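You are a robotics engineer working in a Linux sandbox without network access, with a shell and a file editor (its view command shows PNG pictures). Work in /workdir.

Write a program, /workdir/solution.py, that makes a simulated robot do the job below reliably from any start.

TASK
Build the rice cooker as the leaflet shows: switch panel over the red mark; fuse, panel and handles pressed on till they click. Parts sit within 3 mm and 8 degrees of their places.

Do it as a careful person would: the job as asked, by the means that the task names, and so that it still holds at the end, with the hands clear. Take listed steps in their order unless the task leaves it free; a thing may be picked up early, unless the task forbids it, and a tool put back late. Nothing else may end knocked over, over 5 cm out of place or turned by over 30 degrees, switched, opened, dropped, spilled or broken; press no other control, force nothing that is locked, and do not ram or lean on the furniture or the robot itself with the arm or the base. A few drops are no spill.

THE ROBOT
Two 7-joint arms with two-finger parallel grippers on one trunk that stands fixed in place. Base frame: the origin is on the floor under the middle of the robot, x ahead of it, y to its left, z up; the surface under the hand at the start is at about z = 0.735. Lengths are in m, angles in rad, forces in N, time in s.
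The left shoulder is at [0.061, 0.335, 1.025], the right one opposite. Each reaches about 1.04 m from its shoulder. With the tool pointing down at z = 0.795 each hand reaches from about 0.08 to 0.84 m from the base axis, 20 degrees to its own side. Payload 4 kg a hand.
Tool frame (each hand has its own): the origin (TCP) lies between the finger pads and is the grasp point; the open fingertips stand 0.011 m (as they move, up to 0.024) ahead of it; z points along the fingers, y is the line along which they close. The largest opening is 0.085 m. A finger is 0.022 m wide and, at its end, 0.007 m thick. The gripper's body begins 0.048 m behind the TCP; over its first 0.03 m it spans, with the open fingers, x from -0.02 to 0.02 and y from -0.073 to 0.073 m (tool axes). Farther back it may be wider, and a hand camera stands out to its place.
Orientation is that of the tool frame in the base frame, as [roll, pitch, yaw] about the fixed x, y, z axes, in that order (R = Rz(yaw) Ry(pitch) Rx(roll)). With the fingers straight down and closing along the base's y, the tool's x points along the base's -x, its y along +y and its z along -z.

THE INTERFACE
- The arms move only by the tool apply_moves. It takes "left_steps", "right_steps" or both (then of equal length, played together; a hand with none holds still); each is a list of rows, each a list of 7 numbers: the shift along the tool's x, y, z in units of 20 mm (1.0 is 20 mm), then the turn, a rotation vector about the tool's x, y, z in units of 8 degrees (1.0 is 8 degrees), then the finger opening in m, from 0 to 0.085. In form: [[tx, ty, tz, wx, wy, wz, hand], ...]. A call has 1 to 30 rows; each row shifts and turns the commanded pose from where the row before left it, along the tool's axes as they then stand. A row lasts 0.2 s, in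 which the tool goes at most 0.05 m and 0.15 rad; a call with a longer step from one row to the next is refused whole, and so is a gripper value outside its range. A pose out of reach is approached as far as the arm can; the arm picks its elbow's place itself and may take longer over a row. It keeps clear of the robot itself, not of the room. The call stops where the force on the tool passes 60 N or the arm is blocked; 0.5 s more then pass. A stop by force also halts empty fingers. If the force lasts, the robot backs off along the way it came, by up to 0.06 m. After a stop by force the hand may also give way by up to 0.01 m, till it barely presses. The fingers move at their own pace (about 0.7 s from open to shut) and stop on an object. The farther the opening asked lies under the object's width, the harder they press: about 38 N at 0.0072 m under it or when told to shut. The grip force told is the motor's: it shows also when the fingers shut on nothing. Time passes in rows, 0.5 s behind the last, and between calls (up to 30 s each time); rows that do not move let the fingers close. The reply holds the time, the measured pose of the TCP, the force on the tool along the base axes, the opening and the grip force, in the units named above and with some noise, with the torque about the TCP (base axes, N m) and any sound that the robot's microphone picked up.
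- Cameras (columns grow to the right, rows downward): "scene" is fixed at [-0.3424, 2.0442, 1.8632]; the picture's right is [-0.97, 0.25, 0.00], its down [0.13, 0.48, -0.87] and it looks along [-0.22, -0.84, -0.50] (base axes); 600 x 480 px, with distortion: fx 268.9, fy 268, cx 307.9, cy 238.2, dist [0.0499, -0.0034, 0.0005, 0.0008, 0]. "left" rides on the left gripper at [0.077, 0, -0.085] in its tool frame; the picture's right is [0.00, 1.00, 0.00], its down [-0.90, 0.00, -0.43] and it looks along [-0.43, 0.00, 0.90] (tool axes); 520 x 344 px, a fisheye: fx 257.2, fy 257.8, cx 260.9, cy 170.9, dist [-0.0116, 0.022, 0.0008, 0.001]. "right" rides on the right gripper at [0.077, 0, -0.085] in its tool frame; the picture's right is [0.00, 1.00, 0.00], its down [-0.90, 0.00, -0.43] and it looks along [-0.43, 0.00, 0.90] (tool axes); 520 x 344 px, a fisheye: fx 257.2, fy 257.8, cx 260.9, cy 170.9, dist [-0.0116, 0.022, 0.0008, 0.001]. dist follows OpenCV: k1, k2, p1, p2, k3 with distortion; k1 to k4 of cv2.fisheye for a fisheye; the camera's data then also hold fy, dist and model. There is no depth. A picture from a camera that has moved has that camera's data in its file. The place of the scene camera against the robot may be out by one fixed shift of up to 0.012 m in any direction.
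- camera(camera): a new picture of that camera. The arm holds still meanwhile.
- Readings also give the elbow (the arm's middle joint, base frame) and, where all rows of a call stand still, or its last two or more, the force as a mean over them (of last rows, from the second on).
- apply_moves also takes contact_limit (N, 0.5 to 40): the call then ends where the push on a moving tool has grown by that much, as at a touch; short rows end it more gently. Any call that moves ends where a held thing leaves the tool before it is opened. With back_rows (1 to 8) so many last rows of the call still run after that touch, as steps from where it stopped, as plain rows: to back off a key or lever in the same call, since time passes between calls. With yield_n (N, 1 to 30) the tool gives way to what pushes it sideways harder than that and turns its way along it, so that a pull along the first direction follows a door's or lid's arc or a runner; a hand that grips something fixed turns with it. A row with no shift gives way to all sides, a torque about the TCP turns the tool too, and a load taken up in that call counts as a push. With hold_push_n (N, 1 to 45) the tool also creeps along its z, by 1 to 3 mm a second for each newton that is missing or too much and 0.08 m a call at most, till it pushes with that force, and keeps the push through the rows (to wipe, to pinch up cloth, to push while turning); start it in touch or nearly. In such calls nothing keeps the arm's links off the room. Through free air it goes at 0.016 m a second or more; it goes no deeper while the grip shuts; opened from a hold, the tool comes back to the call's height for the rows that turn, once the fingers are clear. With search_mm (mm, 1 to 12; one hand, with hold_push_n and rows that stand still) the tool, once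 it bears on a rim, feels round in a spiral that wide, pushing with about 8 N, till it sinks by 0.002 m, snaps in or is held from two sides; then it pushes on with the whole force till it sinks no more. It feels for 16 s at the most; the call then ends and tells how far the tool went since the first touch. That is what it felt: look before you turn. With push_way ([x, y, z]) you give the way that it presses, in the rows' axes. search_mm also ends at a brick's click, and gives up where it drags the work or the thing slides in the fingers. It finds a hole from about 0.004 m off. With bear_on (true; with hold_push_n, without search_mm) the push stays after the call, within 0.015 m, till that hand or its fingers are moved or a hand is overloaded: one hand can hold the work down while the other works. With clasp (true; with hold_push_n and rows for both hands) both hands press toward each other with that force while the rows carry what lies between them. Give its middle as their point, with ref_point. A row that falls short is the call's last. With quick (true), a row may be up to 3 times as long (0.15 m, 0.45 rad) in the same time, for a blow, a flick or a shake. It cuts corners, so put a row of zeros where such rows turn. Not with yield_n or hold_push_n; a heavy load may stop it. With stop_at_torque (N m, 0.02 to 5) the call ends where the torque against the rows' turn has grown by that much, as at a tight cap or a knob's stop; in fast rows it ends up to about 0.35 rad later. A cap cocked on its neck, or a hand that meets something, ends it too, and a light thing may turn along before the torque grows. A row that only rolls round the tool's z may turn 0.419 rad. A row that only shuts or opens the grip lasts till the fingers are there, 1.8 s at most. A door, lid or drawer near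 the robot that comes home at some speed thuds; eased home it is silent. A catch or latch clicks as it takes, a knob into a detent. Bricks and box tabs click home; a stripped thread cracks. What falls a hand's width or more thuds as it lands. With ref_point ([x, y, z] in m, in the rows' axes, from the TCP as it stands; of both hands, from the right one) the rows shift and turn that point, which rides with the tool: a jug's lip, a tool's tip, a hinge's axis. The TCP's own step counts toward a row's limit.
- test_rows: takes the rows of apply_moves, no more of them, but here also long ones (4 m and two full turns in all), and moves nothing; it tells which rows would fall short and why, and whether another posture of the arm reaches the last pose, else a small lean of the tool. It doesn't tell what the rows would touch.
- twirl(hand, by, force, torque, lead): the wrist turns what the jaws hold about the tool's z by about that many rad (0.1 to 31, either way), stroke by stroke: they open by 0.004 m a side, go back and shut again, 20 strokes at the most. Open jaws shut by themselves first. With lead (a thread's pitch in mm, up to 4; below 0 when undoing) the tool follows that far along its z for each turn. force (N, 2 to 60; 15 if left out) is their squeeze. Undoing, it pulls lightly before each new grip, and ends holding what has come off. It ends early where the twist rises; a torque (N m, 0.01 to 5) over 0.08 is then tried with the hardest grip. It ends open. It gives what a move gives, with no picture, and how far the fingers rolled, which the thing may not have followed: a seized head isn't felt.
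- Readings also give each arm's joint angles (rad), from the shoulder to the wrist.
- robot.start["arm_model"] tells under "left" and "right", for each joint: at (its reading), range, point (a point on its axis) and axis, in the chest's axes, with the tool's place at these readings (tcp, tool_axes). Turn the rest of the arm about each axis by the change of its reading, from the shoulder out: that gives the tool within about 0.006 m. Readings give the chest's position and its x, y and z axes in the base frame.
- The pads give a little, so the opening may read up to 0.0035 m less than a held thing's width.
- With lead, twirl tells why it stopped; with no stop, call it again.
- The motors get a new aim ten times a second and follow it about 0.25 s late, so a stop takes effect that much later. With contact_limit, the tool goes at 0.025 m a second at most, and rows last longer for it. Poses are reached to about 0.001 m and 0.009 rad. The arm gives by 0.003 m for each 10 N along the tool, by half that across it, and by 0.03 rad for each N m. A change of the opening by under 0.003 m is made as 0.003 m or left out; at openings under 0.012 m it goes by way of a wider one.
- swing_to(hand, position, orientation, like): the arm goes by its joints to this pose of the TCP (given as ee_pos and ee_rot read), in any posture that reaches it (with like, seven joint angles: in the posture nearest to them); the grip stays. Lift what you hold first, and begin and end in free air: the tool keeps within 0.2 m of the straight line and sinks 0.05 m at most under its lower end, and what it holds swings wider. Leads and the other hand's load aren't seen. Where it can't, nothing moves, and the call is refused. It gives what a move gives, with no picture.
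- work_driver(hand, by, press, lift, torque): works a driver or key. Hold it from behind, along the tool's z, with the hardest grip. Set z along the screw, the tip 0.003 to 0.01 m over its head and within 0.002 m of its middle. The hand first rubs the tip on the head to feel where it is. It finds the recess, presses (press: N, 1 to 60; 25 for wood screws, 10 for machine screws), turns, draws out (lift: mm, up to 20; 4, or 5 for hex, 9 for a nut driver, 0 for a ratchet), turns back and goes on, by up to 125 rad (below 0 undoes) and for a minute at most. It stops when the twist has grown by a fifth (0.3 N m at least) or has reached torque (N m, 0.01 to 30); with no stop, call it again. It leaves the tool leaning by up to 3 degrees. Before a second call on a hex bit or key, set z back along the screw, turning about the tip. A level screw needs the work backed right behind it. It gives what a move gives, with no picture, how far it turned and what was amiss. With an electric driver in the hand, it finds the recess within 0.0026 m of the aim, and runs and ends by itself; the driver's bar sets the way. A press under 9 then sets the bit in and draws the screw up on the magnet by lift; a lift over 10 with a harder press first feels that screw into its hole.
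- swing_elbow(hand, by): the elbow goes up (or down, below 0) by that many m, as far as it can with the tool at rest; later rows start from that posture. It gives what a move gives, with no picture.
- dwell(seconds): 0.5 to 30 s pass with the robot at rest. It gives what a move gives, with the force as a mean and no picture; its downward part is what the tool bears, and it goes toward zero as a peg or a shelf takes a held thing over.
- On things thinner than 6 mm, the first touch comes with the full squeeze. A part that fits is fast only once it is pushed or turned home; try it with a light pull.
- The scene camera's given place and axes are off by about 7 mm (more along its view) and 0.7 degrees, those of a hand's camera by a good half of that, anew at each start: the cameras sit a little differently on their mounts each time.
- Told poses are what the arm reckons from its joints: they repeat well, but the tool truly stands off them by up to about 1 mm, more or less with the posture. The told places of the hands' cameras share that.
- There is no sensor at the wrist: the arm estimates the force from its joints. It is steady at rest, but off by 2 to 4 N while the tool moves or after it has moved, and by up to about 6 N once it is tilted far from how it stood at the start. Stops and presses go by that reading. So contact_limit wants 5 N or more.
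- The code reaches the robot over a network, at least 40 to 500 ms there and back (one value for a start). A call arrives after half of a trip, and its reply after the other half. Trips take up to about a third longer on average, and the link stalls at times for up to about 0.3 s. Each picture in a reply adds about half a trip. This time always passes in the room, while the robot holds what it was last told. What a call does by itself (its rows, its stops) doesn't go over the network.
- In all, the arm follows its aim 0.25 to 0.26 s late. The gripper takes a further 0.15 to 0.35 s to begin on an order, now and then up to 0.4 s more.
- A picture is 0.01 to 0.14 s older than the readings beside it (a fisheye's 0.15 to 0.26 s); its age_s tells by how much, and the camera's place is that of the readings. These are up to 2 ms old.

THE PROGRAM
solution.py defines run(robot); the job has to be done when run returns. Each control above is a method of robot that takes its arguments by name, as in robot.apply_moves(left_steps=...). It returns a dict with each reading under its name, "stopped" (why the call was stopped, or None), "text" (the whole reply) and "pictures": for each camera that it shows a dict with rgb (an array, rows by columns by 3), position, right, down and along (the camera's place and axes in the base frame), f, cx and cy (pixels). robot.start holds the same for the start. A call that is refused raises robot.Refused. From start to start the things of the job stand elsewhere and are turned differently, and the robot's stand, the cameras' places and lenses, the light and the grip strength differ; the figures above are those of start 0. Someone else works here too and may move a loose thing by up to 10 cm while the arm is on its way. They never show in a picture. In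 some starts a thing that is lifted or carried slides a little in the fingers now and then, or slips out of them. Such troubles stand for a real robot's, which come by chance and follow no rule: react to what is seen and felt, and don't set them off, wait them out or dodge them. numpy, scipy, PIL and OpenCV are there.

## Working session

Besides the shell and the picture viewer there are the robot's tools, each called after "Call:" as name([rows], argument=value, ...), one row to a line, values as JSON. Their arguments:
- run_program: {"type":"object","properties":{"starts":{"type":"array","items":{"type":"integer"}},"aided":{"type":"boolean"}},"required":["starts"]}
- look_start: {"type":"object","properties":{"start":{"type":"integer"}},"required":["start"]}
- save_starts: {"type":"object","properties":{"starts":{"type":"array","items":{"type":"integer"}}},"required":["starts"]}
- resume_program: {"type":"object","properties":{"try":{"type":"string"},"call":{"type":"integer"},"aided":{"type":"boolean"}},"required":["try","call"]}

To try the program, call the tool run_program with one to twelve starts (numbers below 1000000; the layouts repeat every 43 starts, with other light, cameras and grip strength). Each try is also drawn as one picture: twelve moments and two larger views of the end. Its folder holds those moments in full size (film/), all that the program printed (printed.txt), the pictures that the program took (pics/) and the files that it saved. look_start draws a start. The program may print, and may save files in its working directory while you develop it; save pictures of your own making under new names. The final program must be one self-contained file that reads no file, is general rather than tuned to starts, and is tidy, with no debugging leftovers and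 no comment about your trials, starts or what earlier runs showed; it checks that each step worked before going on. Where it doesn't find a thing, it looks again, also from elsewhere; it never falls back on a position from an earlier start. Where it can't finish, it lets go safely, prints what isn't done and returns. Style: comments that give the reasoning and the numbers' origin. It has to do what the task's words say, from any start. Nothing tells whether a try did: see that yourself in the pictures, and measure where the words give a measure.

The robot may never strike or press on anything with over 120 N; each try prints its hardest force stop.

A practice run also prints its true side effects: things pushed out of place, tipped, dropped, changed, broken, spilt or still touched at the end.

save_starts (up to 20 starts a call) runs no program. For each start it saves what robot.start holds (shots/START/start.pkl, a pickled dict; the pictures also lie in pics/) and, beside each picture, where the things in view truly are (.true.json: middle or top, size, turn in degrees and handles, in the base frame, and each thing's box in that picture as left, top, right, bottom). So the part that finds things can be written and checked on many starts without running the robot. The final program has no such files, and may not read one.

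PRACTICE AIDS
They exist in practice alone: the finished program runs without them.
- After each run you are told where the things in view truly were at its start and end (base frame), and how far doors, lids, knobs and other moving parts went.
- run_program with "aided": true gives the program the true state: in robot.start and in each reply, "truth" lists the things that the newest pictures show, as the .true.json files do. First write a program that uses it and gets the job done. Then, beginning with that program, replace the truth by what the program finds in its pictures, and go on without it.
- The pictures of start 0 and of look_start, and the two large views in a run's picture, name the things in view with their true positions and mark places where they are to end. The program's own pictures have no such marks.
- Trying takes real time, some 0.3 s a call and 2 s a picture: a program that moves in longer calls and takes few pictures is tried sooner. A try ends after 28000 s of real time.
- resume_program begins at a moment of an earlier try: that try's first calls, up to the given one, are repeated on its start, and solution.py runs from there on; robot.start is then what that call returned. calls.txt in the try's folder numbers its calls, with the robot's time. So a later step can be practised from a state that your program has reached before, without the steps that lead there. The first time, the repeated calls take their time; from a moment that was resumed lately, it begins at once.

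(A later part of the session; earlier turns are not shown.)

```bash
cd /workdir; sed -n 1,330p src/p5_job.py
```

```text
# ---------------------------------------------------------------- the job

class Step:
    """A part's seat in the frame of its host, from how far above it is lined up, and how far it
    has to slide down by itself because the fingers cannot follow (all in mm)."""

    def __init__(self, kind, host, x=0, y=0, z=0, degrees=0, hover=28, drop=0, clicks=False):
        self.kind, self.host, self.clicks = kind, host, clicks
        self.seat = frame(np.array([x, y, z]) * MM, turn(degrees * DEG * Z))
        self.hover, self.drop = hover * MM, drop * MM


# The order of the leaflet.
STEPS = [
    *[Step(POST, BASE, *pin, 8) for pin in PIN_CIRCLE],
    Step(FUSE, BASE, *SOCKET, 8, clicks=True),
    Step(LEVER, BASE, z=8, hover=32),
    Step(SPRING, BASE, z=16),
    Step(PLATE, BASE, z=19.7),
    Step(SENSOR, BASE, z=28, drop=5),
    Step(SHELL, BASE, z=16, hover=40),
    *[Step(HANDLE, SHELL, side * SIDE_BLADE, 0, SIDE_LEDGE + 2.3, 90, clicks=True) for side in (1, -1)],
    Step(PANEL, SHELL, 0, -FRONT_BLADE, FRONT_LEDGE + 2, hover=32, clicks=True),
    Step(POT, SHELL, z=23, hover=90, drop=6),
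    Step(LID, SHELL, z=105, hover=45),
]

# Where the right hand looks from (x and y from the mat's middle in mm, heading in degrees);
# the left hand does so in mirror image. Every part shows in three or more pictures of a round.
LOOKOUTS = [[(-140, -195, 90), (10, 5, 90), (-70, -45, 180), (10, -175, 270)],
            [(-200, -100, 140), (-40, -230, 170), (70, -90, 225), (-150, -20, 250)]]
GIVE = 0.9 * MM                               # of the pads, while they press a part on something
SIDEWAYS = 1 * MM                             # what arm, pads and shell give together for a newton
HOME = 4.2 * MM     # the arm backs off a touch by up to 3 mm; the shallowest seat is 6 mm deep
# Where a part is tried if it stays on the rim of its seat: along the tool's x and y, nearest
# first, in three rounds. The seats have 0.5 mm of play or more, so a grid of 0.9 mm finds them.
GRID = sorted((0.9 * MM * np.array([x, y]) for x in range(-3, 4) for y in range(-2, 3)
               if x * x + 2 * y * y < 10), key=np.linalg.norm)
TRIALS = [GRID[:1], GRID[:9], GRID[9:]]
# The task allows 3 mm. The errors of plate, shell, pot and lid add up, so each gets a quarter.
SEATED, CENTRED = 2.6 * MM, 0.75 * MM
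NEAR = 9 * MM                                 # a part that is nearer to its seat may be in it
HOST_DOUBT = np.r_[2 * MM, 2 * MM, 0, 0, 0, 1 * DEG]      # of the pose of the base or the shell
TRIES = 7                                     # for each step


def nearest_seat(thing, step, host):
    """Of the poses in which the thing sits right, the one nearest to its own; in the host's frame."""
    return min((step.seat @ alike for alike in step.kind.alike),
               key=lambda seat: apart(host.pose @ seat, thing.pose)[1])


class Job:
    """Both hands, what they know of the bench, and the work on it."""

    def __init__(self, robot):
        self.left, self.right = self.hands = [Hand(robot, side) for side in ("left", "right")]
        self.bench = Bench(self.hands)
        self.planner = Planner(self.bench)
        self.rounds = 0                                   # of pictures of the whole bench
        self.handled = set()                              # the kinds that a hand has had hold of

    def all(self, kind):
        return [thing for thing in self.bench.things if thing.kind is kind]

    def the(self, kind):
        if not self.all(kind):
            raise Trouble(f"the {kind.name} is not in sight")
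        return self.all(kind)[0]

    def around(self, thing):
        return self.bench.besides(thing) + self.bench.furniture

    def steps_left(self):
        return [step for step in STEPS if not any(thing.step is step for thing in self.bench.things)]

    # ------------------------------------------------------------ getting about

    def travel(self, hand, goal):
        """The hand never stands just where the plan had it, so the margins may have to shrink.
        Near a joint's limit the robot can still help itself with its elbow."""
        for spare, berth in ((SPARE, WIDE_BERTH), (0.05, 12 * MM), (-0.3, 6 * MM)):
            way = self.bench.way(hand, hand.aim, hand.angles, goal, max(hand.asked, hand.opening),
                                 hand.load, hand.hold, spare, berth)
            if way:
                break
            hand.lift_elbow(20 * MM)
        else:
            raise Trouble(f"the {hand.side} hand has no clear way")
        for leg in way[0]:
            hand.play(leg)

    def park(self, hand):
        if apart(hand.aim, self.bench.home(hand))[0] > 10 * MM:
            self.travel(hand, self.bench.home(hand))

    def use(self, hand):
        """Only one hand is over the work at a time."""
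        self.park(self.left if hand is self.right else self.right)

    def approach(self, hand, goal, opening):
        """Bring an empty hand down to the goal, after a look from above, and take a picture."""
        self.use(hand)
        hand.asked = opening
        self.travel(hand, hand.chain.drawn_in(raised(goal, max(BENCH_Z + OVER_ALL - goal[2, 3], 0))))
        self.check_loose_things(hand.look())
        self.travel(hand, goal)
        hand.play([hand.aim] * 2)
        return hand.look()

    # ------------------------------------------------------------ looking over the bench

    def find_bench(self):
        """The blue mat tells where the work lies; the hands rise until they see enough of it."""
        for _ in range(3):
            mat = find_mat([hand.shot for hand in self.hands])
            if mat is not None:
                return self.bench.furnish(mat)
            for hand in self.hands:
                hand.ease_to(hand.chain.drawn_in(raised(hand.aim, 60 * MM)))
                hand.look()
        raise Trouble("the work mat is not in sight")

    def look_around(self):
        shots = []
        for hand, side in ((self.right, 1), (self.left, -1)):
            self.use(hand)
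            hand.asked = OPEN
            for x, y, heading in LOOKOUTS[self.rounds % len(LOOKOUTS)]:
                hand.lift_elbow()
                self.travel(hand, hand.chain.drawn_in(self.bench.above(x, side * y, 240, side * heading)))
                shots.append(hand.look())
        self.rounds += 1
        return shots

    def take_stock(self):
        """Look over the whole bench: forget what is no longer in its place, find what is missing.
        While something stays missing, more pictures are taken from elsewhere."""
        bench = self.bench
        if not bench.furniture:
            self.find_bench()
        shots = [hand.look() if self.rounds else hand.shot for hand in self.hands]
        for enough in (CERTAIN, CONVINCING):
            shots += self.look_around()
            if not bench.things:
                pads = [find_pads(hand.eye, shots) for hand in self.hands]
                for kind in LARGE:
                    bench.things += candidates(kind, 1, bench.corners, BENCH_Z, shots, self.around(None))
                calibrate(bench.things, shots, bench.furniture, pads)
                mat = find_mat(shots)
                bench.furnish(bench.mat if mat is None else mat)
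            bench.things = [thing for thing in bench.things if self.still_there(thing, shots)]
            for kind in COUNTS:
                if len(self.all(kind)) < COUNTS[kind]:
                    self.search(kind, shots, enough)
            if len(bench.things) == sum(COUNTS.values()):
                return

    def still_there(self, thing, shots):
        """What is built so far stays in the model. Its outermost part tells where it stands."""
        shots, others = nearest(shots, thing, 5), self.around(thing)
        if not (thing.host or any(other.host is thing for other in others)):
            fit = settle(thing, shots, others, 3 * MM, 3 * DEG)
            print("   still", thing.kind.name, np.round(fit, 2))  #dev
            return fit.share > CERTAIN
        if thing.kind is (SHELL if any(shell.host for shell in self.all(SHELL)) else BASE):
            before, swings = thing.pose, np.arange(-18, 19, 3) * DEG
            # A knock shifts it by a little; someone else may move it by up to 100 mm.
            for shifts in (np.linspace(-36, 36, 41) * MM, np.linspace(-108, 108, 81) * MM):
                fit = refit(thing, shots, others, HOST_DOUBT, {0: shifts, 1: shifts, 5: swings})
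                if fit.share > CONVINCING:
                    break
            note("still", thing, fit, before, shots[0])  #dev
            if thing.host:                                # it has taken the base along
                after, thing.pose = thing.pose, before
                thing.host.pose = after @ inverse(before) @ thing.host.pose
        return True

    def landings(self, kind, shots):
        """Where a part may have come to lie if it was dropped over the work."""
        step, others = self.steps_left()[0], self.around(None)
        for other in others:
            corners = [other.middle[:2] - 0.1, other.middle[:2] + 0.1]
            if kind in LARGE and kind is step.kind and other.kind is step.host:
                yield from candidates(kind, 2, corners, (other.pose @ step.seat)[2, 3], shots, [])
            elif kind not in LARGE and other.kind in FLOORS:
                floor = other.pose[2, 3] + FLOORS[other.kind]
                yield from candidates(kind, 2, corners, floor, shots, others)

    def search(self, kind, shots, enough):
        """Find the missing parts of this kind: those that fit best, if they fit well enough."""
        others, step, dropped = self.around(None), self.steps_left()[0], kind in self.handled
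        # A few more candidates are fitted than parts are missing, and yet more at a second look.
        count = COUNTS[kind] - len(self.all(kind)) + (1 if kind in LARGE else 7 if self.rounds > 1 else 2)
        found = list(candidates(kind, count, self.bench.corners, BENCH_Z, shots, others))
        found += self.landings(kind, shots) if dropped else []
        seated = [Thing(kind, host.pose @ step.seat) for host in self.all(step.host)
                  if dropped and kind is step.kind]
        shares = {thing: fit_found(thing, shots, others, dropped) for thing in found + seated}
        print("  search", kind.name, [(round(float(shares[t]), 2), *np.round(t.middle / MM).astype(int).tolist(), round(np.arccos(np.clip(t.pose[2, 2], -1, 1)) / DEG)) for t in sorted(shares, key=shares.get)[:-5:-1]]) if self.rounds > 1 else 0  #dev
        for thing in sorted(shares, key=shares.get, reverse=True):
            # What lies in or on the work overlaps it in the model, so it needs the better proof.
            if any(collide(thing, other) for other in self.bench.things):
                proven = ((thing in seated or kind in LARGE) and shares[thing] > CERTAIN
                          and has_colour(thing, shots, others)
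                          and not only_look_alike(thing, shots, others))
            else:
                proven = shares[thing] > (CERTAIN if thing in seated else enough)
            if proven and len(self.all(kind)) < COUNTS[kind]:
                self.bench.things.append(thing)
                found_note(thing, shares[thing])  #dev

    def check_loose_things(self, shot):
        """Someone may have moved a part into the hand's way; it is then missing from its place."""
        seen = []  #dev
        for thing in self.bench.things:
            # Only what is near enough and in plain sight can be judged from one picture.
            near = np.linalg.norm(thing.middle - shot.place) < 0.25 + 2 * thing.kind.reach
            in_sight = shot.shows(carry(thing.pose, thing.kind.core), self.around(thing)).mean()
            if not thing.host and near and in_sight > (0.4 if thing.kind in LARGE else 0.9):
                with supposing(thing, thing.pose):
                    fit = refine([thing], [shot], self.around(thing), ON_BENCH / 2)
                seen.append(f"{thing.kind.name.split()[-1]} {fit.share:.2f}/{fit.count}")  #dev
                if fit.count > 30 and fit.share < CONVINCING / 2:
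                    raise Trouble(f"the {thing.kind.name} is not where it was")
        print("  check", ", ".join(x for x in seen if float(x.split()[1][:4]) < 0.6), f"({len(seen)})")  #dev

    # ------------------------------------------------------------ looking closely

    def look_at(self, thing, normal):
        """A picture of a small thing's face with this normal, as close and as square as can be;
        or None. The hand stands beside the line of sight."""
        points = carry(thing.pose, thing.kind.skin)
        points = points[points @ normal > (points @ normal).max() - 2 * MM]
        views = [(unit(np.r_[polar(1, bearing), slope]), bearing * DEG, distance * MM + thing.kind.reach)
                 for bearing in range(0, 360, 20) for slope in (0.85, 1.4)
                 for distance in (115, 145, 180, 230)]
        hands = sorted(self.hands, key=lambda hand: np.linalg.norm(hand.aim[:3, 3] - thing.middle))
        for out, bearing, distance in sorted(views, key=lambda view: -view[0] @ normal / view[2]):
            for hand, twist, lean in itertools.product(hands, (45, -45, 85, -85), (15, 0)):
                axes = tool_axes(bearing + twist * DEG, lean * DEG * unit(np.cross(Z, out)))
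                tool = frame(thing.middle + distance * out - axes @ CAMERA, axes)
                if (out @ normal > 0.45 and hand.chain.leeway(tool) > 0
                        and hand.imagine(tool).shows(points, self.around(thing)).mean() > 0.95
                        and self.bench.gap(hand, [tool], hand_balls(OPEN)) > 10 * MM
                        and self.bench.way(hand, hand.aim, hand.angles, tool, OPEN)):
                    return self.approach(hand, tool, OPEN)
        return None

    def look_down(self, thing, heading):
        """A picture from above with all of a large thing's rim in it; or None."""
        for hand, aside in itertools.product((self.right, self.left), (0, 30, -30, 60, -60)):
            axes = tool_axes((heading + aside) * DEG)
            tool = frame(carry(thing.pose, thing.kind.high * Z) + axes @ (-20 * MM, 0, -90 * MM), axes)
            if hand.chain.leeway(tool) > 0 and self.bench.way(hand, hand.aim, hand.angles, tool, OPEN):
                return self.approach(hand, tool, OPEN)
        return None

    def read_faces(self, thing):
        """Look at a block from the sides that may bear its marks until it is clear how it lies.
        If it stays unclear, the likelier pose stands, and it is read again after its next move."""
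        normals = [side * thing.pose[:3, :3] @ mark.normal for mark in thing.kind.marks for side in (1, -1)]
        sightings = []
        for normal in sorted(normals, key=lambda normal: (abs(normal[2]) > 0.5, normal[0])):
            shot = None if thing.faces_known else self.look_at(thing, normal)
            if shot:
                self.locate(thing, shot)
                sightings.append((shot, thing.middle))
                thing.faces_known = read_faces(thing, sightings, self.around(thing)) > 0.5
                print("  faces", thing.faces_known, faces_truth(thing))  #dev

    def locate(self, thing, shot):
        """Fit a loose thing to a close picture."""
        before, others = thing.pose, self.around(thing)
        fit = settle(thing, [shot], others, 8 * MM, 8 * DEG)
        if apart(thing.pose, before)[0] > 5 * MM:         # the best fit may lie farther on
            fit = settle(thing, [shot], others, 12 * MM, 20 * DEG)
        note("loose", thing, fit, before, shot)  #dev
        if fit.count < PLENTY / 2:                        # a neighbour hides it
            thing.pose = before
        elif not borne_out(thing, fit, [shot], others):
            thing.pose = before
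            raise Trouble(f"the {thing.kind.name} is not where it was")

    def refit_host(self, host, shot, screens=()):
        """Fit the part that takes the next one; it slides easily on the mat."""
        before, shifts = host.pose, np.linspace(-12, 12, 21) * MM
        fit = refit(host, [shot], [*self.around(host), *screens], HOST_DOUBT,
                    {0: shifts, 1: shifts, 5: np.linspace(-6, 6, 9) * DEG})
        note("host", host, fit, before, shot)  #dev
        if fit.share < CONVINCING or fit.count < PLENTY / 2:
            host.pose = before
            if fit.count > PLENTY:                        # else the load hides it
                raise Trouble(f"the {host.kind.name} is not where it was")

    def refit_load(self, hand, shot):
        """A large or long load may have swung or slid in its grip. A small one is mostly hidden
        by the fingers, but they centre it."""
        thing, axes = hand.load, shot.tool[:3, :3]
        before = thing.pose = shot.tool @ hand.hold
        if thing.kind not in LARGE + [PANEL]:
            note("load", thing, refine([thing], [shot], self.around(thing), np.r_[0, 0.7 * MM, 0, 0, 0, 0.7 * DEG], axes, reaches=(3, 2, 1.5)), before, shot, axes)  #dev
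            thing.pose = before  #dev
            return
        spans = {2: np.arange(-2, 11) * MM, 4: np.arange(-9, 10, 3) * DEG,
                 5: [0] if thing.kind.round else np.arange(-10, 11, 2) * DEG}
        doubt = np.r_[1.5 * MM, 1 * MM, 1.5 * MM, 2 * DEG, 2 * DEG, 1 * DEG]
        fit = refit(thing, [shot], self.around(thing), doubt, spans, axes)
        if fit.share < CERTAIN:                           # a wide swing about the fingertips
            thing.pose, swings = before, np.arange(-16, 17, 2) * DEG
            fit = refit(thing, [shot], self.around(thing), doubt, {2: spans[2], 3: swings, 4: swings[::2]},
                        axes, carry(shot.tool, tip_ahead(hand.width) * Z))
        note("load", thing, fit, before, shot, axes)  #dev
        if fit.share < CONVINCING or fit.count < PLENTY / 2:
            thing.pose = before
            if fit.count >= PLENTY / 2:                   # else the fingers hide it
                raise Trouble(f"the {thing.kind.name} is not in the fingers as it was taken")
        hand.hold = inverse(shot.tool) @ thing.pose

    def slide(self, hand, shot):
        """How far the load seems to have slid down between the pads; 1 mm is within the error."""
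        thing, held = hand.load, shot.tool @ hand.hold
        with supposing(thing, held):
            sweep(thing, [shot], self.around(thing), {2: np.arange(0, -thing.kind.bite - MM / 2, -MM)})
            print("  slide", round((held[2, 3] - thing.pose[2, 3]) / MM))  #dev
            length = held[2, 3] - thing.pose[2, 3]
        return length if length > 1.5 * MM else 0
```

```bash
cd /workdir; sed -n 331,640p src/p5_job.py
```

```text
    def sits(self, thing, host, seat, shot):
        """Whether the picture shows the thing in its seat. Seen at a slant, a part that has stayed
        too high seems shifted as well. The spring's coils never give a clean outline."""
        self.refit_host(host, shot)
        thing.pose = host.pose @ seat
        doubt = np.r_[2 * MM, 2 * MM, 0, 0, 0, 0 if thing.kind.round else 3 * DEG]
        shifts, swings = np.linspace(-6, 6, 11) * MM, np.linspace(-15, 15, 13) * DEG
        fit = refit(thing, [shot], self.around(thing), doubt,
                    {0: shifts, 1: shifts, 5: [0] if thing.kind.round else swings})
        note("seat", thing, fit, host.pose @ seat, shot)  #dev
        off, twist = apart(thing.pose, host.pose @ seat)
        if only_look_alike(thing, [shot], self.around(thing)):
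            thing.faces_known = False
            return False
        seen = fit.share > (CONVINCING if thing.kind is SPRING else CERTAIN)
        return seen and off < SEATED and twist < 5 * DEG

    # ------------------------------------------------------------ taking and giving

    def take(self, move):
        """Look, grip and lift. The fingers are asked 8 mm too far, which gives their full force."""
        thing, hand, grip = move.thing, move.hand, move.grip
        self.locate(thing, self.approach(hand, raised(thing.pose @ grip.pose, HOVER), grip.opening))
        pick = thing.pose @ grip.pose
        if self.bench.gap(hand, [pick], hand_balls(grip.opening), thing) < -2 * MM:
            raise Trouble(f"the {thing.kind.name} lies too near its neighbour for this grip")
        hand.ease_to(raised(pick, 30 * MM))
        hand.sink_to(pick[2, 3], 3 * MM)
        if hand.pose[2, 3] > pick[2, 3] + 3.5 * MM:       # nearer, they have only grazed the bench
            raise Trouble(f"the fingers met something over the {thing.kind.name}")
        hand.grip(grip.width - 8 * MM)
        hand.width, hand.origin = grip.width, thing.pose
        if not hand.holds():
            raise Trouble(f"the fingers did not close on the {thing.kind.name}")
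        self.handled.add(thing.kind)
        hand.load, hand.hold = thing, inverse(hand.pose) @ raised(thing.pose, GIVE)
        hand.hold[1, 3] -= (hand.hold @ grip.pose)[1, 3]  # the fingers have centred it
        hand.ease_to(raised(pick, 20 * MM), 4 * MM)
        self.refit_load(hand, hand.look())

    def let_go(self, hand):
        """The fingers open just enough, and fully only once they are clear of everything."""
        thing, hand.load = hand.load, None
        hand.grip(hand.opening + thing.kind.release)
        closing = hand.aim[:3, 1]                         # the fingers rise along their pads
        hand.ease_to(frame(HOVER * unit(Z - closing * closing[2])) @ hand.aim)
        if self.bench.gap(hand, [hand.aim], hand_balls(OPEN), thing) > 5 * MM:
            hand.grip(OPEN)

    def lower(self, hand, goal):
        """Lower the load slowly, so that the parts' chamfers have time to guide it.
        Returns how far it stays above the goal."""
        height = (goal @ inverse(hand.hold))[2, 3]
        hand.sink_to(height - GIVE, 1.1 * MM)
        print("  lower", round((hand.pose[2, 3] - height) / MM, 1), bool(hand.stopped))  #dev
        return hand.pose[2, 3] - height

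    def set_down(self, hand, goal):
        thing = hand.load
        self.travel(hand, raised(goal @ inverse(hand.hold), HOVER))
        hand.play([hand.aim] * 2)
        self.refit_load(hand, hand.look())
        hand.ease_to(raised(goal @ inverse(hand.hold), 14 * MM))
        self.lower(hand, goal)
        self.let_go(hand)
        thing.pose = goal
        self.locate(thing, hand.look())

    def shift(self, move):
        """Carry a part to another place on the bench."""
        tell(move, False)  #dev
        self.take(move)
        self.set_down(move.hand, move.goal)

    def insert(self, hand, step, host, seat):
        """Line the load up over its seat and lower it until it is home. The chamfers are too
        blunt to guide a gripped part, so where it stays on the rim it is lifted and tried aside."""
        def over_seat(height):
            return raised(host.pose @ seat @ inverse(hand.hold), step.drop + height)

        # The panel comes down 3 mm from the shell: if it had swung, its foot would catch the rim.
        if step.kind is PANEL:
            self.travel(hand, hand.chain.drawn_in(over_seat(SHELL.high[2] + WIDE_BERTH)))
            hand.play([hand.aim] * 2)
            self.refit_load(hand, hand.look())
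        self.travel(hand, over_seat(step.hover))
        hand.clicked = False
        for trials in TRIALS:
            hand.ease_to(over_seat(step.hover))
            shot = hand.look()
            self.refit_load(hand, shot)
            self.refit_host(host, shot)
            slide = 0 if trials is TRIALS[0] else self.slide(hand, shot)
            height = step.hover - 4 * MM
            for trial in trials:
                hand.ease_to(frame(hand.aim[:3, :2] @ trial * (1, 1, 0)) @ over_seat(height))
                left = self.lower(hand, raised(host.pose @ seat, step.drop))
                if left < HOME + slide or hand.clicked:
                    print("  trial", np.round(trial / MM, 1)) if trials is not TRIALS[0] else 0  #dev
                    return
                height = left + 3 * MM
                hand.ease_to(raised(hand.aim, 3 * MM), 3 * MM)
            hand.ease_to(raised(hand.aim, 7 * MM), 3 * MM)
        raise Trouble(f"the {step.kind.name} does not go into its seat")

    def press_home(self, hand, host):
        """Press ever harder until it clicks; such catches take up to 30 N. The ledges overhang the
        base, so there the push leans inward by 0.3 of its force, or the cooker would tip."""
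        start, inward = hand.aim, unit((host.middle - hand.load.middle) * (1, 1, 0)) * (host.kind is SHELL)
        for force in (14, 18, 22, 27, 32, 38):
            if not hand.clicked:
                hand.push(force, frame(0.3 * force * SIDEWAYS * inward) @ start)
                print("  push", force, hand.clicked)  #dev
        hand.push(TOUCH, start)
        if not hand.clicked:
            raise Trouble(f"the {hand.load.kind.name} does not click")

    def seat(self, move, step, host):
        """Carry a part to its seat. Returns whether it is done; pot and lid still need centring."""
        tell(move, True)  #dev
        thing, hand = move.thing, move.hand
        seat = inverse(host.pose) @ raised(move.goal, -step.drop)
        if host.kind is SHELL:                            # once in the hand, the part hides its seat
            above = raised(move.goal @ move.grip.pose, HOVER)
            self.refit_host(host, self.approach(hand, above, move.grip.opening))
        self.take(move)
        self.insert(hand, step, host, seat)
        if step.clicks:
            self.press_home(hand, host)
        self.let_go(hand)
        thing.pose = host.pose @ seat
        if step.clicks:
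            return True
        return self.sits(thing, host, seat, hand.look()) and step.kind not in (POT, LID)

    def shove(self, thing, way, length):
        """Push a seated thing this far with the side of the shut fingers, if a hand gets there.
        On the far side of the work it may have to lean, fingertips outward, to reach."""
        def start():
            # Leaning over the knob, the fingers meet its upper edge first.
            early = (thing.kind.high[2] - height) * np.tan(lean) if radius < 0 else 0
            axes = tool_axes(heading, lean * np.sign(radius) * np.cross(way, Z))
            tip = thing.pose[:3, 3] + (radius - PAD - early - run_up) * way + height * Z
            return frame(tip - tip_ahead(0) * axes[:, 2], axes)

        (radius, height), run_up, along = SHOVES[thing.kind], 6 * MM, np.arctan2(way[1], way[0])
        for lean, heading, hand in itertools.product((0, 8 * DEG, 16 * DEG), (along, along + np.pi),
                                                     (self.right, self.left)):
            if self.planner.visit(hand, hand.aim, hand.angles, start(), HOVER, 0) is not None:
                shot = self.approach(hand, raised(start(), HOVER), 0)
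                with suppress(Trouble):                   # a tipped shell fits badly from so near
                    self.refit_host(thing, shot)
                hand.ease_to(raised(start(), HOVER))
                hand.sink_to(start()[2, 3], 3 * MM)
                if not hand.stopped:
                    hand.ease_to(frame((run_up + length) * way) @ start(), 1.5 * MM)
                    hand.ease_to(start())
                hand.ease_to(raised(start(), HOVER))
                print("  shove", hand.side, round(lean / DEG))  #dev
                return True
        return False

    def offset(self, thing, guide):
        """The level way from the thing's axis to the guide's. It is taken from two opposite
        sides, so that the errors of the camera and of the model's heights cancel."""
        ways = []
        for heading in (90, -90):
            shot = self.look_down(thing, heading)
            if shot:
                self.refit_host(thing, shot)
                self.refit_host(guide, shot, [Thing(brim, other.pose) for kind, brim in BRIMS.items()
                                              for other in self.all(kind)])
                ways.append((guide.pose - thing.pose)[:3, 3] * (1, 1, 0))
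        if not ways:
            raise Trouble(f"the {thing.kind.name} cannot be seen from above")
        print("  centre", thing.kind.name, *np.round(np.array(ways)[:, :2] / MM, 1), np.round(np.mean(ways, axis=0)[:2] / MM, 1))  #dev
        return np.mean(ways, axis=0)

    def centre(self, thing, guide, allowed=CENTRED):
        """Push a thing that has play in its seat onto the guide's axis. Returns how far it stays off."""
        off, lost = self.offset(thing, guide), 0.5 * MM   # so much of a push goes into the arm's give
        for _ in range(6):
            way, length = unit(off), np.linalg.norm(off)
            if length < allowed or not self.shove(thing, way, length + lost):
                break
            off = self.offset(thing, guide)
            lost = np.clip(lost + 0.6 * off @ way, -MM, 2.5 * MM)
        return np.linalg.norm(off)

    # ------------------------------------------------------------ the steps

    def make_way_for_shell(self, seat):
        """The shell in its seat may bar the way to a handle or the panel: fetch those forward now."""
        for thing in self.all(HANDLE) + self.all(PANEL):
            self.read_faces(thing)
            for _ in range(3):
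                with supposing(self.the(SHELL), seat):
                    if self.planner.liftable(thing, ROOMY):
                        break
                move = (next(self.planner.set_downs(thing, levelled(thing.pose)), None)
                        or self.planner.clearing(thing))
                if move:
                    self.shift(move)

    def mount(self, step):
        """Do one step of the leaflet, with the nearest part of its kind."""
        host = self.the(step.host)
        if step.kind is SHELL:
            self.make_way_for_shell(host.pose @ step.seat)
        loose = [thing for thing in self.all(step.kind) if not thing.host]
        if not loose:
            raise Trouble(f"the {step.kind.name} is not in sight")
        seat = host.pose @ step.seat
        thing = min(loose, key=lambda thing: apart(thing.pose, seat)[0])
        if step.host is SHELL and step.kind is not LID and apart(thing.pose, seat)[0] > NEAR:
            # Pressing may have tipped the shell onto the base's lip; a push toward the middle
            # drops it back. The last and finest look is taken before the pot hides the plate.
            snapshot(self, step)  #dev
            self.centre(host, self.the(PLATE), CENTRED if step.kind is POT else SEATED)
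        for _ in range(8):
            snapshot(self, step)  #dev
            if self.advance(thing, step, host):
                thing.host, thing.step = host, step
                thing.pose = host.pose @ nearest_seat(thing, step, host)
                return
        raise Trouble(f"the {thing.kind.name} cannot be brought into position")

    def advance(self, thing, step, host):
        """Do the next thing that brings a part to its seat. Returns whether it is there."""
        for hand in self.hands:
            hand.lift_elbow()
        self.read_faces(thing)
        seat = nearest_seat(thing, step, host)
        off, twist = apart(thing.pose, host.pose @ seat)
        if off < NEAR and twist < 8 * DEG and abs(thing.pose[2, 2]) > np.cos(3 * DEG) and not step.clicks:
            if step.kind in (POT, LID):
                return self.centre(thing, host) < SEATED
            # A second opinion, from elsewhere.
            shot = self.look_down(thing, 90) if step.kind in LARGE else self.look_at(thing, Z)
            if shot and self.sits(thing, host, seat, shot):
                return True
        seats = [raised(host.pose @ step.seat @ alike, step.drop) for alike in step.kind.alike]
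        move = self.planner.next_move(thing, seats, step.hover)
        if any(move.goal is seat for seat in seats):
            return self.seat(move, step, host)
        self.shift(move)
        return False

    def stand_clear(self, hand):
        """After a mishap: put back what the hand still holds, let go, and rise straight up."""
        thing, shut_on_something = hand.load, hand.opening > hand.asked + 2.5 * MM
        if thing and shut_on_something:
            put, hand.width = hand.origin @ inverse(hand.hold), hand.opening
            self.travel(hand, raised(put, HOVER))
            hand.sink_to(put[2, 3] - 3 * MM, 2 * MM)
            self.let_go(hand)
            thing.pose = hand.origin
        elif thing:
            self.bench.things.remove(thing)
            hand.load = None
        elif shut_on_something:
            hand.grip(hand.opening + 6 * MM)
        if hand.aim[2, 3] < BENCH_Z + OVER_ALL:
            hand.ease_to(hand.chain.drawn_in(raised(hand.aim, HOVER)))

    def build(self, mishaps):
        """Work through the leaflet. After a mishap the bench is looked over anew."""
        troubles, sure = Counter(), bool(self.bench.things)
        while self.steps_left() and troubles[self.steps_left()[0]] < TRIES:
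            step = self.steps_left()[0]
            try:
                if not sure:
                    for hand in self.hands:
                        self.stand_clear(hand)
                    self.take_stock()
                    sure = True
                else:
                    self.mount(step)
            except mishaps as mishap:
                print(f"{mishap}; looking again")
                troubles[step] += 1
                sure = False

    def withdraw(self, mishaps):
        """Leave the work with empty hands, well clear of it."""
        for hand in self.hands:
            with suppress(*mishaps):
                self.stand_clear(hand)
            if hand.load:                                 # no way back: set it down right here
                with suppress(*mishaps):
                    hand.sink_to(BENCH_Z, 2 * MM)
                    self.let_go(hand)
        for hand in sorted(self.hands, key=lambda hand: -hand.aim[2, 3]) if self.bench.furniture else []:
            with suppress(*mishaps):
                self.park(hand)


def run(robot):
    job, mishaps = Job(robot), (Trouble, robot.Refused)
    job.build(mishaps)
    job.withdraw(mishaps)
    left = [step.kind.name for step in job.steps_left()]
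    print("Not mounted: " + ", ".join(left) if left else "The rice cooker is built.")
```

```bash
cd /workdir; cat show.sh g.sh; cat src/dev.py | head -160; ls runs/033_start28; wc -l runs/033_start28/dev.txt
```

```text
show () 
{ 
    awk -v a=$2 -v b=$3 '{ if (match($0,/\[[0-9]+\]/)) c=substr($0,RSTART+1,RLENGTH-2)+0; if (c>=a && c<=b) print }' runs/$1/dev.txt | grep -v -e '  check  (' -e still -e '    mark' | cut -c1-140
}
python f.py "$@" | grep -v "load post\|load fuse\|load handle\|load sensor\|load panel\|load arm\|load spring\|^The rice" | sed 's/np.float64//g; s/  */ /g; s/; looking again//' | cut -c1-150 | awk '/^\[/{h=$0;next}{if(h){print h;h=""};print}'


# ================================================================ development hooks (not in the final file)
import pickle, traceback, time
LOG = []
NOTES = []
NAMES = {'rice cooker base': BASE, 'ceramic post': POST, 'switch arm': LEVER, 'sensor spring': SPRING,
         'heating plate': PLATE, 'pot sensor': SENSOR, 'rice cooker shell': SHELL, 'inner pot': POT,
         'rice cooker lid': LID, 'thermal fuse': FUSE, 'switch panel': PANEL, 'side handle': HANDLE}


class Spy:
    def __init__(self, robot):
        self._robot, self.start, self.Refused = robot, robot.start, robot.Refused
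        self.calls = 0
        self.last = robot.start
        self.now = robot.start.get("time_s", 0)
        self.truth = robot.start.get("truth") or []
        LOG.append(("start", {}, robot.start))

    def __getattr__(self, name):
        def call(**kw):
            reply = getattr(self._robot, name)(**kw)
            self.calls += 1
            self.last = reply
            self.now = reply.get("time_s", self.now)
            if name == "camera":
                self.truth = reply.get("truth") or []
            LOG.append((name, kw, reply))
            extra = {k: v for k, v in reply.items() if k not in KNOWN and not k.startswith(("left", "right", "chest", "stopped in"))}
            why = reply.get("stopped") or ""
            if why and "changed by as much" not in why:
                extra["open"] = reply.get("left_opening"), reply.get("right_opening")
            if "changed by as much as was asked" in why:
                why = ""
            if extra or why:
                print(f"    [{self.calls}] {name}", why, extra or "")
            return reply
        return call


KNOWN = {"head pan, tilt", "stopped", "text", "time_s", "truth", "pictures", "taken"}


def against_truth(thing, axes=np.eye(3)):
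    kind = thing.kind
    centre = carry(thing.pose, (kind.low + kind.high) / 2)
    same = [t for t in SPY.truth if NAMES.get(t["name"]) is kind]
    if not same:
        return ""
    t = min(same, key=lambda t: np.linalg.norm(t["centre"] - centre))
    return f"| t-e {np.round((t['centre'] - centre) @ axes / MM, 1)} tilt {t['tilt']}"


def faces_truth(thing):
    for t in SPY.truth:
        if NAMES.get(t["name"]) is thing.kind:
            axes = turn(t["yaw"] * DEG * Z) @ turn(t["tilt"] * DEG * X)
            return f"z agree {axes[:, 2] @ thing.pose[:3, 2]:.1f} y agree {axes[:, 1] @ thing.pose[:3, 1]:.1f}"


def found_note(thing, share):
    if JOB.rounds > 1 or share < 0.6:
        print(f"  found {thing.kind.name} {share:.2f}", np.round(thing.middle / MM), np.round(thing.pose[2, :3]))


def note(tag, thing, fit, before, shot, axes=np.eye(3)):
    move = (thing.middle - carry(before, thing.kind.middle)) @ axes / MM
    twist = turn_vector(thing.pose[:3, :3] @ before[:3, :3].T) @ axes / DEG
    print(f"  [{SPY.calls}] {tag} {thing.kind.name.split()[-1]} {fit.share:.2f}/{fit.count} d{np.round(move, 1)} r{np.round(twist, 1)}",
          against_truth(thing, axes))
    NOTES.append((SPY.calls, tag, thing.kind.name, thing.pose, before, shot.eye.error,
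                  [(t.kind.name, t.pose) for t in JOB.bench.things if t is not thing], shot.eye.gain, tuple(fit)))


def tell(move, final):
    thing = move.thing
    pick, put = thing.pose @ move.grip.pose, move.goal @ move.grip.pose
    (h0, l0), (h1, l1) = heading_and_lean(pick), heading_and_lean(put)
    print(f"[{SPY.calls}] t={SPY.now:.0f} {thing.kind.name} {'SEAT' if final else 'down'} {move.hand.side} w{move.grip.width / MM:.0f}",
          np.round(thing.middle / MM), f"h{h0 / DEG:.0f} l{np.linalg.norm(l0) / DEG:.0f} ->", np.round(move.goal[:3, 3] / MM),
          f"h{h1 / DEG:.0f} l{np.linalg.norm(l1) / DEG:.0f}")


SNAPS = {}
RESUME = None


def snapshot(job, step):
    things = job.bench.things
    SNAPS[SPY.calls] = dict(
        step=[s is step for s in STEPS].index(True), mat=job.bench.mat, start={k: v for k, v in FIRST.items() if k != "truth"}, rounds=job.rounds,
        things=[(t.kind.name, t.pose, things.index(t.host) if t.host else None, STEPS.index(t.step) if t.step else None, t.faces_known) for t in things],
        hands=[(h.aim, h.asked, h.eye.error, h.eye.gain, h.pose, h.angles, h.opening) for h in job.hands])


def restore(robot, snap):
    global JOB, FIRST
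    FIRST = robot.start = snap["start"]
    job = Job(robot)
    kinds = {k.name: k for k in COUNTS}
    job.bench.furnish(snap["mat"])
    job.rounds = snap["rounds"]
    job.bench.things[:] = [Thing(kinds[t[0]], t[1]) for t in snap["things"]]
    for kind in (BASE, SHELL, None):
      for thing, (_, pose, host, step, known) in zip(job.bench.things, snap["things"]):
        if kind in (None, thing.kind):
            thing.host = None if host is None else job.bench.things[host]
            thing.pose, thing.step, thing.faces_known = pose, None if step is None else STEPS[step], known
    for h, values in zip(job.hands, snap["hands"]):
        h.aim, h.asked, h.eye.error, h.eye.gain, h.pose, h.angles, h.opening = values
    return job, STEPS[snap["step"]:]


def experiment(job, steps):
    job.build((Trouble,))
    job.withdraw((Trouble,))


_run = run
_init = Job.__init__


def _new_init(self, robot):
    global JOB
    JOB = self
    _init(self, robot)


Job.__init__ = _new_init


def run(robot):
    global SPY
    global FIRST
    SPY = Spy(robot)
    FIRST = robot.start
    np.set_printoptions(precision=4, suppress=True, linewidth=200)
    import builtins
    out = open("dev.txt", "w")
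    real = builtins.print
    globals()["print"] = lambda *a, **k: (real(*a, **k, file=out), out.flush())
    try:
        if RESUME:
            SPY.calls = RESUME[1]
            experiment(*restore(SPY, pickle.load(open(f"/workdir/runs/{RESUME[0]}/snaps.pkl", "rb"))[RESUME[1]]))
        else:
            _run(SPY)
    except Exception:
        print(traceback.format_exc())
        real(traceback.format_exc()[-200:])
    real("end", SPY.calls, round(SPY.now), "left", len(JOB.steps_left()))
    with open("log.pkl", "wb") as f:
        pickle.dump(LOG, f)
    with open("notes.pkl", "wb") as f:
        pickle.dump(NOTES, f)
    with open("snaps.pkl", "wb") as f:
        pickle.dump(SNAPS, f)
calls.txt
dev.txt
film
film.png
log.pkl
notes.pkl
pics
printed.txt
snaps.pkl
solution.py
1074 runs/033_start28/dev.txt
```

```bash
cd /workdir; grep -n -v "check\|mark" runs/033_start28/dev.txt | sed -n 75,190p | cut -c1-170
```

```text
90:  [242] loose sensor 0.89/84 d[0.1 0.4 0. ] r[0. 0. 0.] 
91:  [247] load sensor 0.65/84 d[-0.  -0.3  0. ] r[-0. -0.  0.] 
92:  [251] load sensor 0.77/84 d[-0.  -0.4 -0. ] r[-0. -0.  0.] 
93:  [251] host base 0.77/342 d[0.2 0.1 0. ] r[0.  0.  0.6] 
94:  lower 0.0 False
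95:  [257] host base 0.87/370 d[ 0.1 -0.3  0. ] r[ 0.   0.  -0.2] 
96:  [257] seat sensor 0.92/71 d[ 0.2 -0.6  0. ] r[0. 0. 0.] 
98:  [265] loose handle 0.87/102 d[0.5 0.2 0. ] r[ 0.   0.  -0.1] 
101:  faces True None
103:    [271] apply_moves stopped in row 3 (right hand): the force on the tool passed its limit at 68 N (the readings are from after the stop); the commanded pose is now 
104:the right hand was stopped in row 3 (right hand): the force on the tool passed its limit at 68 N (the readings are from after the stop); the commanded pose is now the
105:    [272] apply_moves  {'stops so far': '1, the hardest at 68 N'}
106:    [275] swing_elbow  {'stops so far': '1, the hardest at 68 N'}
107:    [276] apply_moves  {'stops so far': '1, the hardest at 68 N'}
108:    [278] apply_moves  {'stops so far': '1, the hardest at 68 N'}
109:    [280] apply_moves  {'stops so far': '1, the hardest at 68 N'}
110:    [282] apply_moves  {'stops so far': '1, the hardest at 68 N'}
111:    [284] apply_moves  {'stops so far': '1, the hardest at 68 N'}
112:    [285] apply_moves  {'stops so far': '1, the hardest at 68 N'}
113:    [287] apply_moves  {'stops so far': '1, the hardest at 68 N'}
114:    [289] apply_moves  {'stops so far': '1, the hardest at 68 N'}
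115:    [291] apply_moves  {'stops so far': '1, the hardest at 68 N'}
116:    [292] apply_moves  {'stops so far': '1, the hardest at 68 N'}
117:   still shell [   0.74 1147.  ]
118:  [293] still base 0.75/2174 d[-0.  -0.5  0. ] r[0.  0.  0.1] 
119:   still inner pot [  0.07 815.  ]
120:   still lid [  0.92 636.  ]
121:   still switch panel [  0.97 234.  ]
122:   still side handle [  0.86 450.  ]
123:   still side handle [  0.85 450.  ]
124:  search inner pot [(0.86, 569, -281, 780, 0)]
125:  found inner pot 0.86 [ 569. -281.  780.] [0. 0. 1.]
126:    [294] apply_moves  {'stops so far': '1, the hardest at 68 N'}
128:    [296] apply_moves  {'stops so far': '1, the hardest at 68 N'}
129:    [297] apply_moves  {'stops so far': '1, the hardest at 68 N'}
130:    [298] apply_moves  {'stops so far': '1, the hardest at 68 N'}
131:  [299] loose handle 0.99/102 d[0.2 0.6 0. ] r[0.  0.  0.5] 
134:  faces True None
135:    [300] apply_moves  {'stops so far': '1, the hardest at 68 N'}
136:    [301] apply_moves  {'stops so far': '1, the hardest at 68 N'}
137:    [302] apply_moves  {'stops so far': '1, the hardest at 68 N'}
139:    [304] apply_moves  {'stops so far': '1, the hardest at 68 N'}
140:    [305] apply_moves  {'stops so far': '1, the hardest at 68 N'}
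141:    [306] apply_moves  {'stops so far': '1, the hardest at 68 N'}
142:    [307] apply_moves  {'stops so far': '1, the hardest at 68 N'}
143:  [308] loose panel 1.00/117 d[-0.3  0.3  0. ] r[0.  0.  0.1] 
146:  faces False None
147:    [309] apply_moves  {'stops so far': '1, the hardest at 68 N'}
148:    [310] apply_moves  {'stops so far': '1, the hardest at 68 N'}
150:    [312] apply_moves  {'stops so far': '1, the hardest at 68 N'}
151:    [313] apply_moves  {'stops so far': '1, the hardest at 68 N'}
152:    [314] apply_moves  {'stops so far': '1, the hardest at 68 N'}
153:  [315] loose panel 0.99/117 d[0.2 0.5 0. ] r[ 0.  -0.  -0.1] 
160:  faces True None
161:[315] t=504 shell SEAT left w5 [700. 132. 785.] h-91 l0 -> [ 607. -121.  751.] h-90 l0
162:    [316] apply_moves  {'stops so far': '1, the hardest at 68 N'}
163:    [317] apply_moves  {'stops so far': '1, the hardest at 68 N'}
164:    [318] apply_moves  {'stops so far': '1, the hardest at 68 N'}
166:    [320] apply_moves  {'stops so far': '1, the hardest at 68 N'}
167:    [321] apply_moves  {'stops so far': '1, the hardest at 68 N'}
168:  [322] loose shell 0.82/359 d[-0.6 -1.3  0. ] r[ 0.   0.  -0.3] 
169:    [323] apply_moves  {'stops so far': '1, the hardest at 68 N'}
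170:    [324] apply_moves  {'stops so far': '1, the hardest at 68 N'}
171:    [325] apply_moves  {'stops so far': '1, the hardest at 68 N'}
172:    [326] apply_moves  {'stops so far': '1, the hardest at 68 N'}
173:  [327] load shell 0.83/308 d[-0.2 -0.3  2.2] r[0.5 0.1 0.1] 
174:    [328] apply_moves  {'stops so far': '1, the hardest at 68 N'}
175:    [329] apply_moves  {'stops so far': '1, the hardest at 68 N'}
176:    [330] apply_moves  {'stops so far': '1, the hardest at 68 N'}
177:    [331] apply_moves  {'stops so far': '1, the hardest at 68 N'}
178:  [332] load shell 0.84/308 d[-0.  -0.2  0.1] r[ 0.1  0.1 -0. ] 
179:  [332] host base 0.86/282 d[-0.   0.5  0. ] r[0.  0.  0.4] 
180:    [333] apply_moves  {'stops so far': '1, the hardest at 68 N'}
181:    [334] apply_moves  {'stops so far': '1, the hardest at 68 N'}
182:    [335] apply_moves  {'stops so far': '1, the hardest at 68 N'}
183:  lower 3.4 True
184:    [336] apply_moves  {'stops so far': '1, the hardest at 68 N'}
185:    [337] apply_moves  {'stops so far': '1, the hardest at 68 N'}
186:    [338] apply_moves  {'stops so far': '1, the hardest at 68 N'}
187:  [339] host base 0.82/351 d[ 0.5 -0.   0. ] r[ 0.   0.  -0.4] 
188:  [339] seat shell 0.56/333 d[0.2 0.4 0. ] r[0.  0.  0.9] 
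189:    [340] apply_moves  {'stops so far': '1, the hardest at 68 N'}
190:    [341] apply_moves  {'stops so far': '1, the hardest at 68 N'}
192:    [343] apply_moves  {'stops so far': '1, the hardest at 68 N'}
193:    [344] apply_moves  {'stops so far': '1, the hardest at 68 N'}
194:  [345] host base 0.89/437 d[0.4 0.3 0. ] r[0. 0. 0.] 
195:  [345] seat shell 0.89/230 d[-0.5  2.4  0. ] r[0.  0.  0.9] 
196:    [346] apply_moves  {'stops so far': '1, the hardest at 68 N'}
198:    [348] apply_moves  {'stops so far': '1, the hardest at 68 N'}
199:    [349] apply_moves  {'stops so far': '1, the hardest at 68 N'}
200:  [350] host shell 0.90/230 d[-0.5  2.5  0. ] r[0.  0.  0.9] 
201:  [350] host plate 0.98/186 d[0.3 0.2 0. ] r[0. 0. 0.] 
202:    [351] apply_moves  {'stops so far': '1, the hardest at 68 N'}
204:    [353] apply_moves  {'stops so far': '1, the hardest at 68 N'}
205:    [354] apply_moves  {'stops so far': '1, the hardest at 68 N'}
206:  [355] host shell 0.48/269 d[-0.  -2.3  0. ] r[ 0.   0.  -0.3] 
207:  [355] host plate 0.98/188 d[-0.8 -0.8  0. ] r[ 0.   0.  -0.1] 
208:  centre shell [ 0.8 -2.3] [ 0.  -0.7] [ 0.4 -1.5]
209:[355] t=566 side handle SEAT right w46 [ 476. -147.  743.] h6 l7 -> [ 609. -215.  821.] h91 l7
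210:    [356] apply_moves  {'stops so far': '1, the hardest at 68 N'}
212:    [358] apply_moves  {'stops so far': '1, the hardest at 68 N'}
213:    [359] apply_moves  {'stops so far': '1, the hardest at 68 N'}
214:  [360] host shell 0.31/108 d[-0.3  0.4  0. ] r[ 0.  0. -0.] 
215:the shell is not where it was; looking again
216:    [363] swing_elbow  {'stops so far': '1, the hardest at 68 N'}
217:    [364] apply_moves  {'stops so far': '1, the hardest at 68 N'}
218:    [366] apply_moves  {'stops so far': '1, the hardest at 68 N'}
219:    [368] apply_moves  {'stops so far': '1, the hardest at 68 N'}
220:    [370] apply_moves  {'stops so far': '1, the hardest at 68 N'}
221:    [372] apply_moves  {'stops so far': '1, the hardest at 68 N'}
222:    [373] apply_moves  {'stops so far': '1, the hardest at 68 N'}
223:    [375] apply_moves  {'stops so far': '1, the hardest at 68 N'}
224:    [377] apply_moves  {'stops so far': '1, the hardest at 68 N'}
225:    [379] apply_moves  {'stops so far': '1, the hardest at 68 N'}
226:  [380] still shell 0.57/1177 d[-0.   1.6  0. ] r[ 0.   0.  -0.3] 
227:   still lid [  0.76 547.  ]
```

```bash
cd /workdir; sed -i 's/KNOWN = {"head pan, tilt",/KNOWN = {"head pan, tilt", "stops so far",/' src/dev.py; sed -i 's/-e still -e/-e still -e "stops so far" -e/' show.sh; grep -v "stops so far" runs/033_start28/dev.txt | grep -v "check  (" | sed -n 90,108p | cut -c1-170; python calls.py 033 28 255 275; cat calls.py
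```

```text
the right hand was stopped in row 3 (right hand): the force on the tool passed its limit at 68 N (the readings are from after the stop); the commanded pose is now the mea
   still shell [   0.74 1147.  ]
  [293] still base 0.75/2174 d[-0.  -0.5  0. ] r[0.  0.  0.1] 
   still inner pot [  0.07 815.  ]
   still lid [  0.92 636.  ]
   still switch panel [  0.97 234.  ]
   still side handle [  0.86 450.  ]
   still side handle [  0.85 450.  ]
  search inner pot [(0.86, 569, -281, 780, 0)]
  found inner pot 0.86 [ 569. -281.  780.] [0. 0. 1.]
  [299] loose handle 0.99/102 d[0.2 0.6 0. ] r[0.  0.  0.5] 
    mark [1. 0. 0.] [-0. -0. -1.] 12.5 -0.01
    mark [0. 1. 0.] [-0. -0. -1.] 12.5 -0.01
  faces True None
  [308] loose panel 1.00/117 d[-0.3  0.3  0. ] r[0.  0.  0.1] 
    mark [1. 0. 0.] [-0. -1. -0.] 12.5 0.08
    mark [0. 0. 1.] [-0. -1. -0.] 9.4 0.03
  faces False None
  [315] loose panel 0.99/117 d[0.2 0.5 0. ] r[ 0.  -0.  -0.1] 
255 r 8 sum [  5.5  -0.  -44.7]   [ 604.7 -119.3  842.8] F [-0.8 -1.2 -1. ] op 30.8 0  
256 r 2 sum [-0. -0.  0.]   [ 604.6 -119.4  842.6] F [-0.8 -1.2 -1. ] op 85.1 0  
257 camera []
258 r 1 sum [  3.8   0.  -31. ]   [ 605.5 -119.5  874.1] F [-0.1  0.2  1.2] op 85.1 0  
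259 r 11 sum [-243.6    8.6    1.1]   [464.9  97.3 873.4] F [-0.3  0.6  1.2] op 85.1 0  
260 camera []
261 r 1 sum [ 0.   0.4 -1.5]   [464.5  97.4 874.5] F [-2.4 -0.7  1.4] op 85.1 0  
262 r 1 sum [-0.1 -0.1 -0.2]   [465.2  97.6 875.1] F [-0.8  3.1  0.8] op 85.1 0  
263 r 3 sum [ -2.2 -25.9  96.9]   [464.5  97.9 774.9] F [-1.5  1.8  0.8] op 85.1 0  
264 r 2 sum [0. 0. 0.]   [464.5  97.8 775. ] F [-1.9  1.7  1. ] op 85.1 0  
265 camera []
266 r 3 sum [  2.3  26.1 -96.7]   [464.4  97.4 874.7] F [-0.5 -0.1 -1.3] op 85.1 0  
267 r 24 sum [ 58.2 190.  -20.2]   [ 540.4 -224.8  873.9] F [-1.5  1.9 -0.2] op 85.1 0  
268 camera []
269 r 1 sum [ 0.  -0.3 -1.1]   [ 541.4 -224.8  874.8] F [-1.   2.5  0.3] op 85.1 0  
270 r 1 sum [ 0.5  1.8 -0.5]   [ 542.5 -224.6  874.6] F [-0.1  0.5 -0.9] op 85.1 0  
271 r 3 sum [-2.2 25.8 96.8]   [ 559.  -222.4  834.9] F [-3.3  1.   3.9] op 84.4 0 stopped in row 3 (right hand): the force 
272 r 8 sum [  1.1  -8.  -44.3]   [ 559.8 -222.9  880.7] F [-0.7 -0.3 -1.2] op 85.1 0  
273 camera []
274 camera []
275 r 1 sum [0 0 0]   [ 559.7 -222.8  880.7] F [-2.2  0.4  0.4] op 85.1 0  
from dl import *
import sys
run,st,a,b=map(int,sys.argv[1:5]);L,shots=load(run,st)
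for i in range(a,b+1):
    n,k,r=L[i];side='left' if 'left_steps' in k or k.get('camera')=='left' or k.get('hand')=='left' else 'right'
    if n=='camera': print(i,'camera',[(t['name'][-6:],np.round(np.array(t['centre'])/MM).astype(int).tolist(),t['tilt']) for t in r.get('truth') or [] if any(w in t['name'] for w in sys.argv[5:])]);continue
    rows=np.array(k.get(side+'_steps',[[0]*7]))
    print(i,side[0],len(rows),'sum',np.round(rows[:,:3].sum(0)*20,1),'lim' if 'contact_limit' in k else '',k.get('hold_push_n',''),np.round(np.array(r[side+'_ee_pos'])/MM,1),'F',np.round(r[side+'_ft_force'],1),'op',round(r[side+'_opening']/MM,1),round(r[side+'_grip_force']),str(r['stopped'] or '')[:40],r.get('heard',''))
```

```bash
cd /workdir; cat t79.py; cat jl.py; cat see2.py
```

```text
from jl import *
import sys
run,st,call=map(int,sys.argv[1:4])
job,L,shots=job_at(run,st,call)
print(job.bench.mat[:3,3])
for t in job.bench.things: print(t.kind.name,np.round(t.middle/MM),np.round(t.pose[2,:3],2),t.host is not None)
ims=[draw(shots[int(i)],job.bench.things,1.3) for i in sys.argv[4:]]
if ims: cv2.imwrite('v/a.png',mont(ims,2))
from dl import *
class Fake:
    def __init__(s,start): s.start=start
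def job_at(run,st,call):
    d=glob.glob(f'/workdir/runs/{run:03d}_start{st}')[0]
    S=pickle.load(open(d+'/snaps.pkl','rb'));L,shots=load(run,st)
    ks=[k for k in S if k<=call];snap=S[max(ks) if ks else min(S)]
    job=Job(Fake(snap['start']));job.bench.furnish(snap['mat']);job.rounds=snap['rounds']
    job.bench.things[:]=[Thing(KINDS[t[0]],t[1]) for t in snap['things']]
    for kind in (BASE,SHELL,None):
        for thing,(_,pose,host,step,known) in zip(job.bench.things,snap['things']):
            if kind in (None,thing.kind):
                thing.host=None if host is None else job.bench.things[host]
                thing.pose,thing.step,thing.faces_known=pose,None if step is None else STEPS[step],known
    r=next(r for n,k,r in L[call::-1] if 'left_ee_pos' in r and 'left_joint angles' in r)
    for h,v in zip(job.hands,snap['hands']):
        h.eye.error,h.eye.gain=v[2],v[3];h.read({'stopped':None,**r});h.aim=h.pose
    for s in shots: s.eye=job.left.eye if s.side=='left' else job.right.eye
    return job,L,shots
from see import *
# whole pictures with edge dots of the fitted thing
def whole(s,th,others,scale=1.5,gamma=.8):
    im=cv2.resize((255*(s.rgb[...,::-1]/255)**gamma).astype(np.uint8),None,fx=scale,fy=scale,interpolation=cv2.INTER_CUBIC)
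    e=s.edges_of(th,others)
    if len(e):
        px,nm=s.outline(th.pose,e);off,stg=snap(s.tones(th.kind),px,nm,e[:,6],1.5)
        for p,o,g in zip(px,off,stg):
            col=(0,255,0) if abs(o)<1.1 and g>FAINT else (0,0,255) if g<=FAINT else (255,0,255)
            cv2.circle(im,tuple(np.round(((p+.5)*scale-.5)*16).astype(int)),24,col,-1,cv2.LINE_AA,4)
    return im
if __name__=='__main__':
    ims=[]
    for a in sys.argv[1:]:
        run,st,call,*tag=a.split(':')
        s,th,others,n=scene(int(run),int(st),int(call),*tag)
        im=whole(s,th,others);cv2.putText(im,f"{a} {n[8][0]:.2f}",(44,14),0,.5,(0,255,255));ims.append(im)
    cv2.imwrite('v/a.png',mont(ims,2))
```

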